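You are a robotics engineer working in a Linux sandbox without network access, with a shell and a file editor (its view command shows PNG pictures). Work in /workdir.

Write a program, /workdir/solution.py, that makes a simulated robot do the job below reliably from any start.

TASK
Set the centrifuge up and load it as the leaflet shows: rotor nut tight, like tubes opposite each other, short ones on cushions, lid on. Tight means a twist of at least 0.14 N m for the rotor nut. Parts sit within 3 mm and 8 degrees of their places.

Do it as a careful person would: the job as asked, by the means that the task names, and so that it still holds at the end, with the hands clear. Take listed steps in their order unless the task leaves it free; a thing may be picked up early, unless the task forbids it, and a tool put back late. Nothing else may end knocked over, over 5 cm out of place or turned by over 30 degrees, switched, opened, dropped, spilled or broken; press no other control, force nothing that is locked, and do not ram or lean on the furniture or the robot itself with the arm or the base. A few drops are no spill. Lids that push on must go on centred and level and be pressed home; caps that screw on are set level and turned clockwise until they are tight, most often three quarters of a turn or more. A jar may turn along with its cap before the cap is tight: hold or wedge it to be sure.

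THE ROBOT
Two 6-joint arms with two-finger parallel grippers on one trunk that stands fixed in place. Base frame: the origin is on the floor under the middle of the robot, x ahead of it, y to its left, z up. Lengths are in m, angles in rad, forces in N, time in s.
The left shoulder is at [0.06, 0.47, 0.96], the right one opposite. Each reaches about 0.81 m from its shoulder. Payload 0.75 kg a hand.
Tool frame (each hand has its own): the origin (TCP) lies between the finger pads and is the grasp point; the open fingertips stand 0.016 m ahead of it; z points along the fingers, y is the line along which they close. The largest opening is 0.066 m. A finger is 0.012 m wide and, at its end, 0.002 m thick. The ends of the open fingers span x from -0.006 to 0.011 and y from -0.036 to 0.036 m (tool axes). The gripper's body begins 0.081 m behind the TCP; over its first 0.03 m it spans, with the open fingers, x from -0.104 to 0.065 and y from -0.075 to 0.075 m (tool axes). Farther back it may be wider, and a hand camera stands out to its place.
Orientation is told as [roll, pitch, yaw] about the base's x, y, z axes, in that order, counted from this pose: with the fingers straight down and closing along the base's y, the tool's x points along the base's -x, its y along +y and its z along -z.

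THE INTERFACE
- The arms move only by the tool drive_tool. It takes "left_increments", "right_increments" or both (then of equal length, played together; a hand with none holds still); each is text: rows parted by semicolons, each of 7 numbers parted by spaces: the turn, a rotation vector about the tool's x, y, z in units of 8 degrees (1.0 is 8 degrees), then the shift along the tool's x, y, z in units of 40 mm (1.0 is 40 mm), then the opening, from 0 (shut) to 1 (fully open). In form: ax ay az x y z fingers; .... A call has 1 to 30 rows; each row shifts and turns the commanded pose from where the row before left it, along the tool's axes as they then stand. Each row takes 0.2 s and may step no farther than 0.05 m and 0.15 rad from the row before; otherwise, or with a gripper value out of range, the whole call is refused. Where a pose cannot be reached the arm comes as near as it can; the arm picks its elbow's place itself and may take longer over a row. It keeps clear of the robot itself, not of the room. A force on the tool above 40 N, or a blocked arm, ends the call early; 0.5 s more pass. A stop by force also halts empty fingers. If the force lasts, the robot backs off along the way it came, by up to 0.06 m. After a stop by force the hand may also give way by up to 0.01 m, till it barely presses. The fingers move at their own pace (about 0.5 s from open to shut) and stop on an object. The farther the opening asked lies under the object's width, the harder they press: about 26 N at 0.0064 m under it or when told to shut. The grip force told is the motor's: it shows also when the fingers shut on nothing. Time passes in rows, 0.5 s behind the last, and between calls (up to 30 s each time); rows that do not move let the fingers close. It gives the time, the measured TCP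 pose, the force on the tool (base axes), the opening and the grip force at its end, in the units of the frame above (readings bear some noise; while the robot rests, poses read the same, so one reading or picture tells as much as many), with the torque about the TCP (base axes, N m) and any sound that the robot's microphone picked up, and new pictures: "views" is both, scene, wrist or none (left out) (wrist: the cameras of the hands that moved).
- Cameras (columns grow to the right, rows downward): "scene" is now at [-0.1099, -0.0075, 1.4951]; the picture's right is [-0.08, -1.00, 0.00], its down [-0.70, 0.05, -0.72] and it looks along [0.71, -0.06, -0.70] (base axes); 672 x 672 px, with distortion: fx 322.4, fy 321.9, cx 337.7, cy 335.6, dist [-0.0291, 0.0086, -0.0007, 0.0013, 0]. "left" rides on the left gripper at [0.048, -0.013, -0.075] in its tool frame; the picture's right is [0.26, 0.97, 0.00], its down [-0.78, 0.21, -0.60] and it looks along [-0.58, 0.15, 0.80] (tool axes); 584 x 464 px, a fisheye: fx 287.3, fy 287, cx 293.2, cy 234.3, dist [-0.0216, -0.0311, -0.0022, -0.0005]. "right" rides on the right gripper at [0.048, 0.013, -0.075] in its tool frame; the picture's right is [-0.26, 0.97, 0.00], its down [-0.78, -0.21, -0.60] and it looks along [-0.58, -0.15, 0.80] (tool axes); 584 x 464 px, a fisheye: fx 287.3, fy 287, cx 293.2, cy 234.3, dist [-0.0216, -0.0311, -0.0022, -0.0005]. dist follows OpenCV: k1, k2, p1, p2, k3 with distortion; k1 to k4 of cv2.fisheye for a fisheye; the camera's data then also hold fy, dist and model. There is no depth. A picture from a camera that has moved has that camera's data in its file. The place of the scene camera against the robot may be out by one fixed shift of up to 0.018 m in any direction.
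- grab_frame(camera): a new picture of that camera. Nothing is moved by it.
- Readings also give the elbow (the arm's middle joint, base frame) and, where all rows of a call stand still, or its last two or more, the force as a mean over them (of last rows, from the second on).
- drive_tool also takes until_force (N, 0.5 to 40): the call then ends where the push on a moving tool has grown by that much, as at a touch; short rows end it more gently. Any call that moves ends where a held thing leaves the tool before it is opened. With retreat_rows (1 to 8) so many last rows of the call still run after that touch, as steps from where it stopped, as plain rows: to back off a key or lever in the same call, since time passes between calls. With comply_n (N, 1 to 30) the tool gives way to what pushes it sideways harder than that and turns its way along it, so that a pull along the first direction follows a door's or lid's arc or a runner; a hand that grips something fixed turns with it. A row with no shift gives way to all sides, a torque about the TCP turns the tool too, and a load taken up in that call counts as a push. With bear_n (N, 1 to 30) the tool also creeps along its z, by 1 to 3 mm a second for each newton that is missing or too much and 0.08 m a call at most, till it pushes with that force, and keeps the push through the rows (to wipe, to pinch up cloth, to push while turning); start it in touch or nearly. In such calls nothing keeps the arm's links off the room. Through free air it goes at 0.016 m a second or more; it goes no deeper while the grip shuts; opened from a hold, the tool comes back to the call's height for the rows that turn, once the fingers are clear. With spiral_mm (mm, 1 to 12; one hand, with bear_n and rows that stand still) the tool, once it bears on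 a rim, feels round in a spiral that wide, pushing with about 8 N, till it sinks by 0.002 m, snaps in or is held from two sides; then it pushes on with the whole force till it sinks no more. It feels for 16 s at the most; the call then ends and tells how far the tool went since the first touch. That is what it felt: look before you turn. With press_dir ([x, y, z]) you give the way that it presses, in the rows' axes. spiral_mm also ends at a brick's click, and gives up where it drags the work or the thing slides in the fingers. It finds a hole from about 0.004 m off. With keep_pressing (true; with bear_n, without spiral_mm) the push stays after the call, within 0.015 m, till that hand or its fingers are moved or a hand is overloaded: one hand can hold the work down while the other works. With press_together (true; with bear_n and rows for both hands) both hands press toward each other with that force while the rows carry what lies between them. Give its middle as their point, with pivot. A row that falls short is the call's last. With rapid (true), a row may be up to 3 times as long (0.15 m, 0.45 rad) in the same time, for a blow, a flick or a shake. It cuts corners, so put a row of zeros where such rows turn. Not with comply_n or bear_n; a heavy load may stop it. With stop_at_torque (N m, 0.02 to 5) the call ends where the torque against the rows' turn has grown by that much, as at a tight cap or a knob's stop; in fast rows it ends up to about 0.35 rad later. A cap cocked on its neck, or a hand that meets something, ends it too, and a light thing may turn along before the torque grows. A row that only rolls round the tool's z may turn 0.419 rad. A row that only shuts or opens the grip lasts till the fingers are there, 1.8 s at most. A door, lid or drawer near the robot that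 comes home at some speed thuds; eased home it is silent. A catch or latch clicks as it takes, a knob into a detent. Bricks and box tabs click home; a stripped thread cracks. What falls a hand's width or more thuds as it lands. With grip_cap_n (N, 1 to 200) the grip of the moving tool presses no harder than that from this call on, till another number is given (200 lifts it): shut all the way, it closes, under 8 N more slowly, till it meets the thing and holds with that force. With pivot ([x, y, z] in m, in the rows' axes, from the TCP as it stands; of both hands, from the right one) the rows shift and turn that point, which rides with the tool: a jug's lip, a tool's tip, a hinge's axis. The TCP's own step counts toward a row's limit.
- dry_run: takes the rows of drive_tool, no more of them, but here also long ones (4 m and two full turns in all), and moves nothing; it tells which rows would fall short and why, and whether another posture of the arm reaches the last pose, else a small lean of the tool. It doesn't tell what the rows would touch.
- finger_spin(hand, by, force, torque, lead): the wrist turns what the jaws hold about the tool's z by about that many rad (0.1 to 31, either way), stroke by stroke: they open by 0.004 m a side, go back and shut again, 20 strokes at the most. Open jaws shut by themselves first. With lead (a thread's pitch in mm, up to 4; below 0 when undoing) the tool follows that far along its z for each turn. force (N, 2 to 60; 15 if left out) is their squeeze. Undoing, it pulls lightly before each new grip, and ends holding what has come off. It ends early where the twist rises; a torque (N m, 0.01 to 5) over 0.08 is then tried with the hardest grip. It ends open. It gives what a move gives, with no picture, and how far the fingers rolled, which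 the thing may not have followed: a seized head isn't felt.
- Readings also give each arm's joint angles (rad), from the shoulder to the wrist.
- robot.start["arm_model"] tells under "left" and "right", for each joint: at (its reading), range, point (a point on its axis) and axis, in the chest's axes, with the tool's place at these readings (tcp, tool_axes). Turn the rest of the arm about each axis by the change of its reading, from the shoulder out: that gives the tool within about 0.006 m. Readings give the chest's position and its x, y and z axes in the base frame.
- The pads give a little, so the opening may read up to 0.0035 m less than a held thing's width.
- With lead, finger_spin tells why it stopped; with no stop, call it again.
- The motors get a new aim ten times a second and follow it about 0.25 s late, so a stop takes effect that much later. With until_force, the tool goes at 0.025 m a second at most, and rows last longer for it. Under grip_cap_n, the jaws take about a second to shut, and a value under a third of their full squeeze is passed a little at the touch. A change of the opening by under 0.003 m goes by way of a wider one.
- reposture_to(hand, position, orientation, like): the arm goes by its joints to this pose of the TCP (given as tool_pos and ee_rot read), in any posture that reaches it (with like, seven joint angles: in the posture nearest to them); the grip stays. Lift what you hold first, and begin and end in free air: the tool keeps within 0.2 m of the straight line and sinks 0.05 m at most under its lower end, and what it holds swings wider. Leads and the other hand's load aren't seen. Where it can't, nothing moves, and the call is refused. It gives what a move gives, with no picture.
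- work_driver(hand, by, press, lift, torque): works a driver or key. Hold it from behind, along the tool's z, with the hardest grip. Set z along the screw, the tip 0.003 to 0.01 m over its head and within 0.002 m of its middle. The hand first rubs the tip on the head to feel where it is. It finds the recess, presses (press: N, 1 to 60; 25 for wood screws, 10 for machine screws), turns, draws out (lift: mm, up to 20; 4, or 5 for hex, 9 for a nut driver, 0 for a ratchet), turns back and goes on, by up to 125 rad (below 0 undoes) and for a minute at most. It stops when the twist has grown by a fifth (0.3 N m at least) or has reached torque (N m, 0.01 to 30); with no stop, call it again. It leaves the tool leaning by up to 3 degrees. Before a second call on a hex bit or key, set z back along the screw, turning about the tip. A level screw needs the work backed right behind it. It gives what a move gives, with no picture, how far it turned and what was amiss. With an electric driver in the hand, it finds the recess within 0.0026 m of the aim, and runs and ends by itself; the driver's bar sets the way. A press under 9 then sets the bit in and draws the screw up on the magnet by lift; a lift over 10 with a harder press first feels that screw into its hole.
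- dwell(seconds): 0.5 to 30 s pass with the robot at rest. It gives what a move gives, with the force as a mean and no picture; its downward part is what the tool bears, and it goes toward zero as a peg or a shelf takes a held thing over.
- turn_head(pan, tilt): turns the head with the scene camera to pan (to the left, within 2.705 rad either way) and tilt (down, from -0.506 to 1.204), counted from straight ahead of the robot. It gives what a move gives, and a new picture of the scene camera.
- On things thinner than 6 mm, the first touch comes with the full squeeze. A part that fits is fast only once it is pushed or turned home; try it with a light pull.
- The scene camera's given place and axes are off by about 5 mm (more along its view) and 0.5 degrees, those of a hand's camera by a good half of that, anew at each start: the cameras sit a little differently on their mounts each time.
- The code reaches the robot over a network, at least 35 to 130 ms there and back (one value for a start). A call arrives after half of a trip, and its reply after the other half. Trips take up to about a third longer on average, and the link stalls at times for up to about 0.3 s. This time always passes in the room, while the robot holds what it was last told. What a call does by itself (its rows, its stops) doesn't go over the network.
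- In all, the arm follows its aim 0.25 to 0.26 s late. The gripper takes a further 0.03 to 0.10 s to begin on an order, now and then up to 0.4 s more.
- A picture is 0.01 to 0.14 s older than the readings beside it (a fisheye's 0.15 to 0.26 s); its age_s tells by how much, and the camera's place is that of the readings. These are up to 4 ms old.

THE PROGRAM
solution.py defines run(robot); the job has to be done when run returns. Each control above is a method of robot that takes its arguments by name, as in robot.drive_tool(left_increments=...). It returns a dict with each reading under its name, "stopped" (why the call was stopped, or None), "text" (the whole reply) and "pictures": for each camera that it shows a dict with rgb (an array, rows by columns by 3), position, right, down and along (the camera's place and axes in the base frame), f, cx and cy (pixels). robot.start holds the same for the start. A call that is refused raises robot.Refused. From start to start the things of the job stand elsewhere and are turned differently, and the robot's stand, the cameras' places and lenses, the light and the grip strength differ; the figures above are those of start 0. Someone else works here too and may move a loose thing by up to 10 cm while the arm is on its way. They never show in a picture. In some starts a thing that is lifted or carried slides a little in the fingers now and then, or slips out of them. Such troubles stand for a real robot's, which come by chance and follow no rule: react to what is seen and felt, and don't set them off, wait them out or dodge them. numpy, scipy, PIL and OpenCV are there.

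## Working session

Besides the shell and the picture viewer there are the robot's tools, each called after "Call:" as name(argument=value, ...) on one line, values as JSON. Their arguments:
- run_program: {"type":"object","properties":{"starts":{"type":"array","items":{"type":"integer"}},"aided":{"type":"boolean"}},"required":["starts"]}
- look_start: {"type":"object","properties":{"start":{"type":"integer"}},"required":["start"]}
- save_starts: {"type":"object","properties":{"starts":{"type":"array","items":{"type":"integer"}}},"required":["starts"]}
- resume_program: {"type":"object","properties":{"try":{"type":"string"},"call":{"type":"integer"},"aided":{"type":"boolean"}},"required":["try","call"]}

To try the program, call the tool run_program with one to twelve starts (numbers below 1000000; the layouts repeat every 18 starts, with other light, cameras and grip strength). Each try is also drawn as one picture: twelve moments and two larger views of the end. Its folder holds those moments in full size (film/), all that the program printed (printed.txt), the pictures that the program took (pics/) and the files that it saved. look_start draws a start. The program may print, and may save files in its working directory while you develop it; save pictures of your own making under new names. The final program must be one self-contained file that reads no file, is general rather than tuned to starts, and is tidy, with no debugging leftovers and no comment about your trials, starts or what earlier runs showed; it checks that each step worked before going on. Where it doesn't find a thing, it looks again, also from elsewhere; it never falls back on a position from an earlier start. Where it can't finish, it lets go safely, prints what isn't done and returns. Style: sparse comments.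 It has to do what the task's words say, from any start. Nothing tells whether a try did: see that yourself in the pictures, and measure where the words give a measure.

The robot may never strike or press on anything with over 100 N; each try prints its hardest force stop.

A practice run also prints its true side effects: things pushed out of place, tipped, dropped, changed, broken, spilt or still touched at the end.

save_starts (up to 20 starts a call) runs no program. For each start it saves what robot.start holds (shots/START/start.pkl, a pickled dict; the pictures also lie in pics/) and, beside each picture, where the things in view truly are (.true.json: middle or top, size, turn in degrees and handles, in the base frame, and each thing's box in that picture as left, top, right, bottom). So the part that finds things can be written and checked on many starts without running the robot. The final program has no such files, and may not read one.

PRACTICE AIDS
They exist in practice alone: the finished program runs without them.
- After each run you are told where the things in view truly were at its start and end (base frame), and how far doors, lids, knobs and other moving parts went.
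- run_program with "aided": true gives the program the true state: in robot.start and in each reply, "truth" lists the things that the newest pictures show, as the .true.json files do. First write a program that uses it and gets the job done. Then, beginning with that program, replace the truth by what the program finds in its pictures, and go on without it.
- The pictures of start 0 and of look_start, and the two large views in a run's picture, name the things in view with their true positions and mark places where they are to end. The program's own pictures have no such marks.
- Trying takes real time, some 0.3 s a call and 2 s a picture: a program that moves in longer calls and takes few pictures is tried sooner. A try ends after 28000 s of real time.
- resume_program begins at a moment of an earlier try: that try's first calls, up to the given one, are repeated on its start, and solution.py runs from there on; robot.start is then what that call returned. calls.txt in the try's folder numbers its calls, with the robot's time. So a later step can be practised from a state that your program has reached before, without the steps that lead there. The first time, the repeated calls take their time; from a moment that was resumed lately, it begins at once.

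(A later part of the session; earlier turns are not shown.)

```bash
cd /workdir; cat src/p1_geom.py src/p3_things.py
```

```text
"""Sets up and loads a bench centrifuge with two arms and their hand cameras.

Poses are 4x4 matrices in the base frame. A part's origin is the middle of its foot, its z runs up its axis.
"""
import copy
import itertools

import cv2
import numpy as np
from scipy.optimize import least_squares, linear_sum_assignment
from scipy.spatial.distance import cdist
from scipy.spatial.transform import Rotation

MM = 0.001
DEG = np.pi / 180
TABLE, HALF_TABLE, TABLE_EDGE = 0.74, 0.70, 0.23
UP = np.array([0.0, 0.0, 1.0])


class Trouble(Exception):
    """A step that did not work out."""


class Missing(Exception):
    """A thing that no search has turned up."""


# ---------------------------------------------------------------- poses

def move(x, y=None, z=None):
    v = np.asarray(x, float) if y is None else np.stack(np.broadcast_arrays(x, y, z), -1)
    T = np.tile(np.eye(4), v.shape[:-1] + (1, 1))
    T[..., :3, 3] = v
    return T


def turn(i, j, angle):
    T = np.tile(np.eye(4), np.shape(angle) + (1, 1))
    T[..., i, i] = T[..., j, j] = np.cos(angle)
    T[..., j, i] = np.sin(angle)
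    T[..., i, j] = -T[..., j, i]
    return T


def rx(angle):
    return turn(1, 2, angle)


def ry(angle):
    return turn(2, 0, angle)


def rz(angle):
    return turn(0, 1, angle)


def inv(T):
    return np.linalg.inv(T)


def pos(T):
    return T[..., :3, 3]


def axis(T):
    return T[..., :3, 2]


def norm(v):
    return np.linalg.norm(v, axis=-1)


def unit(v):
    return np.asarray(v, float) / (norm(v)[..., None] + 1e-12)


def wrap(angle, period=2 * np.pi):
    return (angle + period / 2) % period - period / 2


def carry(T, points):
    return np.asarray(points, float) @ np.swapaxes(T[..., :3, :3], -1, -2) + (T[..., None, :3, 3] if T.ndim > 2 else pos(T))


def twist(v):
    T = move(v[3:])
    T[:3, :3] = cv2.Rodrigues(np.array(v[:3], float))[0]
    return T


def untwist(T):
    return np.concatenate([Rotation.from_matrix(T[..., :3, :3]).as_rotvec(), pos(T)], -1)


def heading(T):
    return np.arctan2(T[1, 0], T[0, 0])


def level(T):
    """A pose set flat on the table."""
    return move(*pos(T)[:2], TABLE) @ rz(heading(T))


def along(point, direction):
    """The pose at a point with its z along a direction and its y level."""
    d = unit(direction)
    return move(point) @ rz(np.arctan2(d[1], d[0])) @ ry(np.arccos(np.clip(d[2], -1, 1)))


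def aim(azimuth, tilt):
    """Fingers pointing down, then tilted toward an azimuth; the hand camera is on the low side."""
    return rz(azimuth) @ ry(np.pi - np.asarray(tilt, float))


# ---------------------------------------------------------------- kinematics

SHOULDER = {'left': np.array([0.06, 0.47, 0.96]), 'right': np.array([0.06, -0.47, 0.96])}
MIRROR = {'left': -1, 'right': 1}
UPPER, FORE, HAND = np.array([0.05955, 0, 0.3]), 0.3, 0.1997
CRANK = np.arctan2(UPPER[0], UPPER[2])
LOW = np.array([-2.9, -1.7, CRANK + 0.1, -2.9, 0.15, -2.93])
HIGH = np.array([2.9, 1.205, 2.9, 2.9, 2.15, 2.93])


def forward(side, q):
    m, q = MIRROR[side], np.moveaxis(np.asarray(q, float), -1, 0)
    return (move(SHOULDER[side]) @ rz(m * q[0]) @ ry(q[1]) @ move(UPPER) @ ry(q[2]) @ move(0, 0, FORE)
            @ rz(m * q[3]) @ ry(q[4]) @ rz(m * q[5]) @ move(0, 0, HAND))


def inverse(side, T):
    """Joint angles for a pose; out of reach, the elbow's angle goes on falling below its limit."""
    m, upper = MIRROR[side], norm(UPPER)
    d = pos(T) - HAND * axis(T) - SHOULDER[side]
    c = (norm(d) ** 2 - upper ** 2 - FORE ** 2) / (2 * upper * FORE)
    bend = np.arccos(np.clip(c, -1, 1))
    pan = np.arctan2(d[..., 1], d[..., 0])
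    lift = (np.arctan2(norm(d[..., :2]), d[..., 2]) - CRANK
            - np.arctan2(FORE * np.sin(bend), upper + FORE * np.cos(bend)))
    W = ry(-lift - bend - CRANK) @ rz(-pan) @ T
    return np.stack([m * pan, lift, bend + CRANK - 5 * np.maximum(c - 1, 0), m * np.arctan2(W[..., 1, 2], W[..., 0, 2]),
                     np.arccos(np.clip(W[..., 2, 2], -1, 1)), m * np.arctan2(W[..., 2, 1], -W[..., 2, 0])], -1)


def slack(q):
    return np.minimum(q - LOW, HIGH - q).min(-1)


# ---------------------------------------------------------------- the hand

STROKE, PAD = 0.066, np.array([0.0037, 0, 0.0115])
# Sections of a finger, in mm: z, the span of x, and the span of y counted outward from half the opening.
FINGER = np.array([[16.5, -1, 8.5, -0.6, 1.5], [0, -7, 12, 1, 8.6], [-18, -13.5, 15.5, 2.8, 16.3], [-36, -20, 19, 4.5, 24],
                   [-48, -24.5, 28, 5, 28], [-57, -27, 27, 6, 28], [-81, -22, 22, 6, 28]]) * MM
FINGER_EDGES = np.array([[[-2.2, -0.25, 12.0], [-24.9, 6.0, -50.8]], [[3.05, -0.63, 15.34], [0.09, -0.61, 15.48]],
                         [[15.5, 17.0, -19.4], [8.57, 2.24, 15.2]], [[0.51, 1.87, -7.15], [-14.0, 5.8, -47.5]],
                         [[6.53, 3.76, -23.7], [3.19, 1.79, -5.76]]]) * MM


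def finger_outline(eye):
    found = []
    for sign in (1, -1):
        for (a, b), count in zip((FINGER_EDGES + [0, STROKE / 2, 0]) * [1, sign, 1], (20, 5, 16, 14, 10)):
            found.append(line(a, b, count, sign * DARK))
    return np.vstack(found)


def finger_hulls(opening):
    corners = np.array([[[x, y + opening / 2, z] for x in (x0, x1) for y in (y0, y1)] for z, x0, x1, y0, y1 in FINGER])
    return [corners[i:i + 2].reshape(-1, 3) * [1, sign, 1] for i in range(len(FINGER) - 1) for sign in (1, -1)]


def body_boxes(side):
    y = 14.5 * MIRROR[side]
    return np.array([[[-24, -75, -111], [24, 75, -81]], [[24, y - 12, -98], [67, y + 12, -71]],
                     [[-104, -32, -145], [-50, 32, -103]], [[-50, -24, -145], [34, 24, -111]],
                     [[-36, -36, -235], [36, 36, -145]]]) * MM


def hand_hulls(side, opening):
    return finger_hulls(opening) + [np.array(list(itertools.product(*box.T))) for box in body_boxes(side)]


def hand_points(side, opening):
    """Points on the hand's surface, closer together toward the fingertips."""
    found = []
    for z in np.array([16.5, 11, 4, -4, -13, -23, -34, -46, -58, -70]) * MM:
        x0, x1, y0, y1 = (np.interp(-z, -FINGER[:, 0], column) for column in FINGER.T[1:])
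        found += [[x, sign * (y + opening / 2), z] for x in np.linspace(x0, x1, int((x1 - x0) / 0.012) + 3)
                  for y in (y0, y1) for sign in (1, -1)]
    for low, high in body_boxes(side):
        P = np.array(list(itertools.product(*(np.linspace(a, b, int((b - a) / 0.022) + 2) for a, b in zip(low, high)))))
        found += list(P[((P == low) | (P == high)).any(1)])
    return np.array(found)


# ---------------------------------------------------------------- the centrifuge, from its spindle's axis at the table

DECK, LEDGE, BOWL_FLOOR, BASE_TOP, SHAFT_TOP, STUD_TOP = 0.1007, 0.0944, 0.0308, 0.0418, 0.088, 0.108
RECESS, BOWL, BASE = 0.1052, 0.0969, 0.0236
BODY_MIDDLE, BODY_HALF, OVERHANG = np.array([-0.025, 0]), np.array([0.145, 0.12]), 0.025
BODY_CORNERS = np.array(list(itertools.product(*zip(BODY_MIDDLE - BODY_HALF, BODY_MIDDLE + BODY_HALF), (0, DECK))))


def rim_outline(eye):
    recess, ledge = hoop(RECESS, DECK, 90, DARK), hoop(BOWL, LEDGE, 90, DARK)
    return np.vstack([recess[recess[:, :2] @ eye[:2] < 0.9 * RECESS ** 2],
                      ledge[(ledge[:, :2] @ eye[:2] < 0.9 * BOWL ** 2) & seen_through(ledge, eye, RECESS - 2 * MM, DECK)]])


def label_outline(eye):
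    corners = [[x, y, DECK] for x, y in ((-0.158, -0.1047), (-0.1184, -0.1047), (-0.1184, 0.1047), (-0.158, 0.1047))]
    return np.vstack([line(corners[i], corners[(i + 1) % 4], (8, 30)[i % 2], DARK) for i in range(4)])


def deck_outline(eye):
    return np.vstack([rim_outline(eye), label_outline(eye)])


def machine_outline(eye):
    inside = np.vstack([hoop(BOWL, BOWL_FLOOR, 90, -DARK), cylinder(eye, BASE, BOWL_FLOOR, BASE_TOP, DARK)])
    inside = inside[seen_through(inside, eye, RECESS - 2 * MM, DECK) & seen_through(inside, eye, BOWL - 2 * MM, LEDGE)]
    return np.vstack([deck_outline(eye), inside])


def machine_gap(P):
    r, z = norm(P[:, :2]), P[:, 2]
    body = box_gap(*(abs(P[:, :2] - BODY_MIDDLE) - BODY_HALF).T, z - DECK)
    hollow = np.minimum(box_gap(r - BOWL, BOWL_FLOOR - z), box_gap(r - RECESS, LEDGE - z))
    spindle = [box_gap(r - radius, z - top) for radius, top in ((BASE, BASE_TOP), (0.0064, SHAFT_TOP), (0.003, STUD_TOP))]
    return np.min([np.maximum(body, -hollow), *spindle], 0)


# ---------------------------------------------------------------- the leaflet, from the middle of its lower edge

CARD_HALF, CARD_HEIGHT, CARD_LEAN = 0.21, 0.312, ry(20 * DEG)


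def leaflet_outline(eye):
    corners = carry(CARD_LEAN, [[0, y * CARD_HALF, z * CARD_HEIGHT] for y, z in ((-1, 0), (-1, 1), (1, 1), (1, 0))])
    return np.vstack([line(corners[i], corners[(i + 1) % 4], 25, ORANGE if i == 3 else -DARK) for i in range(4)])


def leaflet_gap(P):
    x, y, z = (P @ CARD_LEAN[:3, :3]).T
    return box_gap(-x, abs(y) - CARD_HALF, z - CARD_HEIGHT)


# ---------------------------------------------------------------- the rotor, with a hole on its x axis

HUB, HUB_TOP, LEAN = 0.0185, 0.040, 30 * DEG
ROTOR_FOOT, ROTOR_TURN = BASE_TOP + 0.010, 30 * DEG
MOUTH = move(0.0519, 0, 0.0363) @ ry(-LEAN)


def rotor_outline(eye):
    def side(point):
        return point * [1, 0, 1] - [0, point[0] * np.tan(30 * DEG), 0], point + [0, point[0] * np.tan(30 * DEG), 0]

    crest, skirt = carry(MOUTH, [[0.0196, 0, 0], [0.0196, 0, -0.014]])
    found = [hoop(HUB, HUB_TOP, 36, ANY)]
    for k in range(6):
        facet = rz(k * 60 * DEG)
        local = carry(inv(facet), eye)
        x, _, z = carry(inv(MOUTH), local)
        pieces = [line(*side(np.array([0.0059, 0, HUB_TOP])), 3, ANY)]
        if x > 0.0196:
            pieces.append(line(*side(skirt), 14, BLUE))
        elif z > 0.01:
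            pieces.append(line(*side(crest), 14, BLUE))
        if z > 0.35 * norm(local - pos(MOUTH)):
            hole = placed(MOUTH, hoop(0.0102, 0, 24, ANY))
            pieces.append(hole[~behind(hole, local, HUB + MM, 0.02, HUB_TOP)])
        found.append(placed(facet, np.vstack(pieces)))
    return np.vstack(found)


def rotor_gap(P):
    r, z = norm(P[:, :2]), P[:, 2]
    out = np.max(abs(P[:, :2] @ [[1, 0.5, -0.5], [0, 0.866, 0.866]]), 1)
    funnel = np.maximum((z - MOUTH[2, 3] - (out - MOUTH[0, 3]) * np.tan(LEAN)) * np.cos(LEAN), z - 0.046)
    return np.minimum(np.max([funnel, out - 0.076, -z], 0), np.max([r - HUB, z - HUB_TOP, -z], 0))


# ---------------------------------------------------------------- the trays

TRAY_HALF, TRAY_FLOOR, TRAY_RIM, HOLDER_TOP, CUP = np.array([0.155, 0.125]), 0.004, 0.010, 0.028, 0.0108
HOLDERS = move(0.128, np.linspace(-0.1, 0.1, 6), 0)


def tray_outline(eye):
    corners = [[x * TRAY_HALF[0], y * TRAY_HALF[1], TRAY_RIM] for x, y in ((-1, -1), (1, -1), (1, 1), (-1, 1))]
    return np.vstack([line(corners[i], corners[(i + 1) % 4], 25, ORANGE) for i in range(4)]
                     + [placed(T, hoop(CUP, HOLDER_TOP, 12, DARK)) for T in HOLDERS])


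def tray_gap(P):
    rim = box_gap(abs((abs(P[:, :2]) - TRAY_HALF).max(1) + 2 * MM) - 2 * MM, P[:, 2] - TRAY_RIM)
    off = np.hypot(P[:, 0] - HOLDERS[0][0, 3], P[:, 1] - np.clip(P[:, 1] - wrap(P[:, 1] - 0.02, 0.04), -0.1, 0.1))
    return np.minimum(rim, box_gap(off - 0.0133, P[:, 2] - HOLDER_TOP))


def tipped(tray, outward, angles):
    """A tray rolled over one of its side edges."""
    edge = move(0, outward * TRAY_HALF[1], 0)
    T = tray @ edge @ rx(-outward * angles) @ inv(edge)
    low = carry(T, np.array([[0, TRAY_HALF[1], 0], [0, TRAY_HALF[1], TRAY_RIM], [0, 0.113, HOLDER_TOP]]) * [1, outward, 1])
    return move(0, 0, TABLE - low[..., 2].min(-1)) @ T


def box_gap(*beyond):
    return norm(np.maximum(np.stack(beyond, -1), 0)) + np.minimum(np.max(beyond, 0), 0)


# ---------------------------------------------------------------- the parts

class Kind:
    """A sort of part: cylinders (radius, bottom, top, colour), and where the fingers take it (height, radius)."""

    def __init__(self, name, count, hue, cylinders, grip, marks=(), outline=None, lies=False, gape=0.010):
        self.name, self.count, self.hue, self.cylinders, self.lies = name, count, hue, cylinders, lies
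        self.grip_height, self.grip_radius = grip
        self.opening = 2 * self.grip_radius + gape
        self.outline = outline or stack(cylinders, marks)
        self.radius, self.length = max(c[0] for c in cylinders), max(c[2] for c in cylinders)
        self.hulls = [np.vstack([hoop(r, z, 12, ANY)[:, :3] for z in (z0, z1)]) for r, z0, z1, _ in cylinders]
        self.patch = np.vstack([hull for hull, c in zip(self.hulls, cylinders) if c[3].any()])
        self.middle = np.array([0, 0, (self.patch[:, 2].min() + self.patch[:, 2].max()) / 2])

    def gap(self, P):
        if self is ROTOR:
            return rotor_gap(P)
        r, z = norm(P[:, :2]), P[:, 2]
        return np.min([box_gap(r - radius, z - z1, z0 - z) for radius, z0, z1, _ in self.cylinders], 0)


def tube(name, hue, colour, length):
    glass, cap, tip = (0.0063, 0.002, length - 0.016, ANY), (0.0079, length - 0.016, length, colour), 0.0058

    def outline(eye):
        E, ball = stack([glass, cap])(eye), placed(along(tip * UP, eye - tip * UP), hoop(tip, 0, 24, ANY))
        return np.vstack([E[E[:, 2] > 0.008], ball[(ball[:, 2] < tip + 0.1 * MM) & ~behind(ball, eye, *cap[:3])]])

    return Kind(name, 2, hue, [glass, cap], (length - 0.007, 0.0079), outline=outline, lies=True)


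KNOB = [(0.0100, 0.035, 0.0465, ANY), (0.0158, 0.0465, 0.060, DARK)]


def lid_outline(eye):
    rims = np.vstack([hoop(0.1034, 0.035, 70, ANY), hoop(0.1024, 0, 70, ANY)])
    return np.vstack([stack(KNOB)(eye), rims[~behind(rims, eye, 0.018, 0.035, 0.062)]])


RING = Kind('damper ring', 1, -41, [(0.0177, 0, 0.010, ORANGE)], (0.006, 0.0177), [(0.0077, 0.010, ANY)])
ROTOR = Kind('rotor', 1, 120, [(0.080, 0.032, 0.048, BLUE)], (0.034, HUB), outline=rotor_outline)
NUT = Kind('rotor nut', 1, None, [(0.0141, 0.0035, 0.0165, DARK)], (0.011, 0.0141),
           [(0.0078, 0.0175, ORANGE), (0.0034, 0.0175, DARK)])
SLEEVE = Kind('sleeve', 6, 4, [(0.0092, 0.0018, 0.0573, RED), (0.0115, 0.0573, 0.066, RED)], (0.062, 0.0115),
              [(0.0082, 0.066, DARK)], lies=True)
CUSHION = Kind('cushion', 2, None, [(0.0065, 0.0007, 0.0197, DARK)], (0.017, 0.0065), lies=True, gape=0.007)
GREEN_TUBE = tube('green tube', -148, GREEN, 0.0627)
PURPLE_TUBE = tube('purple tube', 57, PURPLE, 0.0827)
YELLOW_TUBE = tube('yellow tube', -84, YELLOW, 0.0827)
LID = Kind('lid', 1, None, [(0.1034, 0, 0.035, ANY)] + KNOB, (0.054, 0.0158), outline=lid_outline)
HOLDER = Kind('cup', 0, None, [(0.0133, TRAY_FLOOR, HOLDER_TOP, DARK)], (0.020, 0.0133))
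TUBES = [GREEN_TUBE, YELLOW_TUBE, PURPLE_TUBE]
KINDS = [ROTOR, SLEEVE, RING, LID, NUT, YELLOW_TUBE, PURPLE_TUBE, GREEN_TUBE, CUSHION]


def collar_outline(eye):
    E = SLEEVE.outline(eye)
    return E[E[:, 2] > 0.06]


class Part:
    """Something on the table; one that has sunk into a cup knows the number of its tray."""

    def __init__(self, kind, T, tray=None):
        self.kind, self.T, self.tray, self.seated = kind, T, tray, False

    def middle(self):
        return carry(self.T, self.kind.middle)

    def lying(self):
        return axis(self.T)[2] < 0.7

    def hulls(self):
        return [carry(self.T, hull) for hull in self.kind.hulls]

    def outline(self, eye):
        """What a resting part is found by: of a standing tube, the cap alone."""
        E = self.kind.outline(eye)
        return E[E[:, 6:].any(1)] if self.kind in TUBES and not self.lying() else E
```

```bash
cd /workdir; cat src/p4_arm.py
```

```text
# ---------------------------------------------------------------- an arm

# What the readings miss: joint offsets, the joints' give under gravity, the fingers' place on the wrist, the shoulder's.
ERROR_SPREAD = np.concatenate([[0.04] * 6, [0.03] * 6, spread(0.5, 1.5), [3 * MM] * 3])


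def gravity(side, q):
    m = MIRROR[side]
    upper, fore = np.sin(q[..., 1] + CRANK), np.sin(q[..., 1] + q[..., 2])
    elbow = rz(m * q[..., 0]) @ ry(q[..., 1] + q[..., 2])
    moment = np.cross(axis(forward(side, q)), -UP)
    pitch, roll, bend = ((moment * a).sum(-1) for a in (elbow[..., :3, 1], m * axis(elbow), (elbow @ rz(m * q[..., 3]))[..., :3, 1]))
    return np.stack([0 * fore, 0.55 * upper + 0.35 * fore + 0.1 * pitch, 0.75 * fore + 0.25 * pitch, roll, bend, 0 * fore], -1)


def true_pose(side, q, errors):
    return move(errors[18:]) @ forward(side, q + errors[:6] + errors[6:12] * gravity(side, q)) @ twist(errors[12:18])


SAG = np.array([0, -1.9, -0.4, -0.3, -0.3, 0]) * DEG
PLAY = np.array([0.2, 1.1, 0.4, 0.15, 0.22, 0.12]) * DEG


def rates(pose, q):
    """How a pose turns and shifts, in its own axes, with each joint."""
    T = pose(q + 1e-6 * np.eye(7, 6, -1))
    return untwist(inv(T[0]) @ T[1:]).T / 1e-6


class Arm:
    def __init__(self, robot, side):
        self.robot, self.side, self.twin = robot, side, None
        self.errors, self.fix, self.sightings = np.zeros(21), np.eye(4), []
        self.grip, self.held, self.hold, self.source, self.white = 1.0, None, None, None, 1.0
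        self.read(robot.start)
        self.order, self.taut, self.bias = self.q.copy(), np.zeros(6), np.zeros(6)
        self.told_mount = self.mount = inv(forward(side, self.q)) @ View(robot.start['pictures'][side]).T

    def read(self, reply):
        side, T = self.side, move(reply[self.side + '_tool_pos'])
        T[:3, :3] = Rotation.from_euler('xyz', reply[side + '_ee_rot']).as_matrix()
        q = np.delete(reply[side + '_joint angles'], 2)
        J = rates(lambda q: forward(side, q), q) / spread(0.04, 0.1)[:, None]
        miss = untwist(inv(forward(side, q)) @ T @ ry(np.pi)) / spread(0.04, 0.1)
        self.q = q + np.linalg.solve(J.T @ J + np.eye(6) / (0.04 * DEG) ** 2, J.T @ miss)
        self.opening, self.force = reply[side + '_opening'], np.array(reply[side + '_ft_force'])
        self.torque = np.array(reply[side + '_wrist_torque'])
        if self.held:
            self.held.T = self.pose() @ self.hold

    def pose(self, q=None):
        return self.fix @ true_pose(self.side, self.q if q is None else q, self.errors)

    def correct(self, motion):
        self.fix = motion @ self.fix
        if self.held:
            self.held.T = self.pose() @ self.hold

    def joints(self, T):
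        e = self.errors
        q = ideal = inverse(self.side, move(-e[18:]) @ inv(self.fix) @ T @ inv(twist(e[12:18])))
        for _ in range(2):
            q = ideal - e[:6] - e[6:12] * gravity(self.side, q)
        q[..., 2] = np.where(ideal[..., 2] < CRANK + 0.05, np.minimum(q[..., 2], ideal[..., 2]), q[..., 2])
        return q

    def forearm(self, q):
        elbow = move(SHOULDER[self.side]) @ rz(MIRROR[self.side] * q[..., 0]) @ ry(q[..., 1]) @ move(UPPER)
        return carry(elbow @ ry(q[..., 2]), np.linspace([0, 0, 0], [0, 0, FORE], 7))

    def hulls(self):
        cube = np.array(list(itertools.product((-0.035, 0.035), repeat=3)))
        return ([carry(self.pose(), hull) for hull in hand_hulls(self.side, self.opening)]
                + [(self.forearm(self.q)[:, None] + cube).reshape(-1, 3)])

    def look(self):
        view = View(self.robot.grab_frame(camera=self.side)['pictures'][self.side], self.white)
        self.q = inverse(self.side, view.T @ inv(self.told_mount))
        view.T = self.mount
        view.paint(view.blind, finger_hulls(self.opening), 2)
        view.arm, view.T = self, self.pose() @ self.mount
        return view

    def find_mount(self):
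        """Finds the camera's place on the hand from the open fingers' edges."""
        view = View(self.robot.grab_frame(camera=self.side)['pictures'][self.side])
        view.T, shifts = self.told_mount, steps(9 * MM, MM)
        T = search([view], finger_outline, np.eye(4), grid(0, 0, 0, shifts, shifts, shifts))
        T, matched = fit([view], finger_outline, T, spread(0.25, 3), about=view.T, prior=np.eye(4))
        self.mount = inv(T) @ self.told_mount
        return matched

    def call(self, control, **arguments):
        reply = getattr(self.robot, control)(**arguments)
        for arm in (self, self.twin):
            arm.read(reply)
            arm.order = arm.q if reply['stopped'] else arm.order
        return reply

    def carry_on(self, stopped):
        """Takes up the commands again after a stop, and checks that the fingers still hold their part."""
        if stopped:
            for arm in (self, self.twin):
                arm.reposture(arm.q)
        if self.held and self.opening < self.held.kind.grip_radius:
            raise Trouble('the %s slipped out of the fingers' % self.held.kind.name)
        return stopped

    def drive(self, rows, **options):
        """Plays rows of turns and shifts. Returns why the arm stopped early, or None."""
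        text = '; '.join(' '.join('%.6f' % v for v in (*row / np.repeat([8 * DEG, 0.04], 3), self.grip)) for row in rows)
        reply = self.call('drive_tool', **{self.side + '_increments': text}, **options)
        stopped = reply['stopped'] or ('out of reach' if 'out of reach' in reply['text'] else None)
        if stopped or 'sound' in reply['text'] or 'bear_n' in options: note('TEXT', self.side, stopped, [l for l in reply['text'].split('\n') if not l.startswith(('left', 'right', 'chest', 'head', 'clock'))], self.force)  #D
        return self.carry_on(stopped or 'bear_n' in options)

    def send(self, orders):
        """Plays commanded joint angles, one to a row."""
        for i in range(0, len(orders), 30):
            T = forward(self.side, np.vstack([self.order, *orders[i:i + 30]]))
            rows = untwist(inv(T[:-1]) @ T[1:])
            self.order = orders[i:i + 30][-1]
            stopped = self.drive(rows, rapid=bool((norm(rows[:, :3]) > 0.145).any() or (norm(rows[:, 3:]) > 0.048).any()))
            if stopped:
                return stopped
        return None

    def lead(self, q):
        """How far the command must lie ahead of the joints for their sag, their friction and the load."""
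        return SAG * gravity(self.side, q) + self.taut * PLAY + self.bias

    def reposture(self, q):
        """Gives the arm its command outright, which is more exact than rows are."""
        self.taut = np.sign(np.round((q - self.q) / (0.06 * DEG)))
        order = np.clip(q + self.lead(q), LOW - 0.03, HIGH + 0.015)
        T = forward(self.side, order) @ ry(np.pi)
        try:
            reply = self.call('reposture_to', hand=self.side, position=pos(T).tolist(), like=np.insert(order, 2, 0).tolist(),
                              orientation=Rotation.from_matrix(T[:3, :3]).as_euler('xyz').tolist())
        except self.robot.Refused as refusal:
            note('REFUSED', refusal)  #D
            return None if q is self.q else self.send(list(np.linspace(self.order, order, 4)[1:]))
        self.order = self.order if reply['stopped'] else order
        if reply['stopped'] or 'sound' in reply['text']: note('TEXT', self.side, reply['stopped'], [l for l in reply['text'].split('\n') if not l.startswith(('left', 'right', 'chest', 'head', 'clock'))], self.force)  #D
        return reply['stopped']

    def slacken(self):
        self.bias = np.zeros(6)
        self.reposture(self.q)

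    def bear(self, direction, force, **options):
        self.drive(np.zeros((1 if options else 15, 6)), bear_n=force, press_dir=(direction @ self.pose()[:3, :3]).tolist(), **options)

    def follow(self, path, speed=1.0):
        """Goes through joint angles, easing in and out, and leads each joint by its sag and its friction."""
        orders = [self.order]
        for a, b in zip([self.q, *path], path):
            moving = abs(b - a) > 0.05 * DEG
            self.taut, before = np.where(moving, np.sign(b - a), self.taut), self.taut
            orders.append(np.where(moving & (self.taut != before), a + self.lead(b) - 0.2 * self.taut * PLAY, orders[-1]))
            orders.append(np.where(moving, b + self.lead(b), orders[-1]))
        fine = np.vstack([orders[0]] + [np.linspace(a, b, 5)[1:] for a, b in zip(orders, orders[1:])])
        T = forward(self.side, fine)
        d = untwist(inv(T[:-1]) @ T[1:])
        effort = np.max([norm(d[:, :3]) / 0.125, norm(d[:, 3:]) / 0.04, abs(np.diff(fine, axis=0)).max(1) / 0.14], 0)
        effort = np.concatenate([[0], np.cumsum(effort / np.tile(np.repeat([1, speed], 4), len(path)) + 1e-9)])
        count = int(np.ceil(effort[-1]))
        pace = np.ones(count) if count < 4 else np.concatenate([[0.4, 0.8], np.ones(count - 2), [0.65, 0.3]])
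        marks = np.cumsum(pace) / pace.sum() * effort[-1]
        rows = list(np.column_stack([np.interp(marks, effort, column) for column in fine.T]))
        return self.send(rows + rows[-1:])

    def glide(self, *poses, speed=0.6):
        """Takes the tool along straight lines."""
        way = [self.pose()]
        for T in poses:
            start, step = way[-1], untwist(inv(way[-1]) @ T)
            way += [start @ twist(step * s) for s in np.linspace(0, 1, int(norm(step[3:]) / 0.02 + norm(step[:3]) / 0.2) + 2)[1:]]
        path = np.clip(self.joints(np.array(way[1:])), LOW, HIGH)
        if not self.follow(path, speed):
            self.bias = self.bias + 0.5 * np.clip(path[-1] - self.q, -DEG, DEG)

    def nudge(self, T, gain=0.35):
        """One small step to a tool pose; what the joints fall short is added to their lead."""
        q = np.clip(self.joints(T), LOW, HIGH)
        stopped = self.carry_on(self.reposture(q))
        self.bias = self.bias + gain * (q - self.q)
        return stopped

    def settle(self, goal, leeway, stride=0.012):
        """Nudges the tool down to a pose, till the pads are within some leeway of theirs or get no nearer."""
        away = [np.inf] * 3
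        for attempt in range(9):
            miss = untwist(inv(goal @ move(PAD)) @ self.pose() @ move(PAD))
            note('   settle', six(twist(miss)), self.force)  #D
            away.append(norm(miss[3:]))
            if norm(miss / leeway) < 1.2 + 0.2 * attempt:
                break
            if away[-1] > max(0.8 * away[-4], 3 * MM):
                return self.slacken()
            above = self.pose()[2, 3] - goal[2, 3]
            self.nudge(move(max(above - stride, 0) * UP) @ goal)

    def jaws(self, opening):
        self.grip = float(np.clip(opening / STROKE, 0, 1))
        return self.send([self.order] * 2)
```

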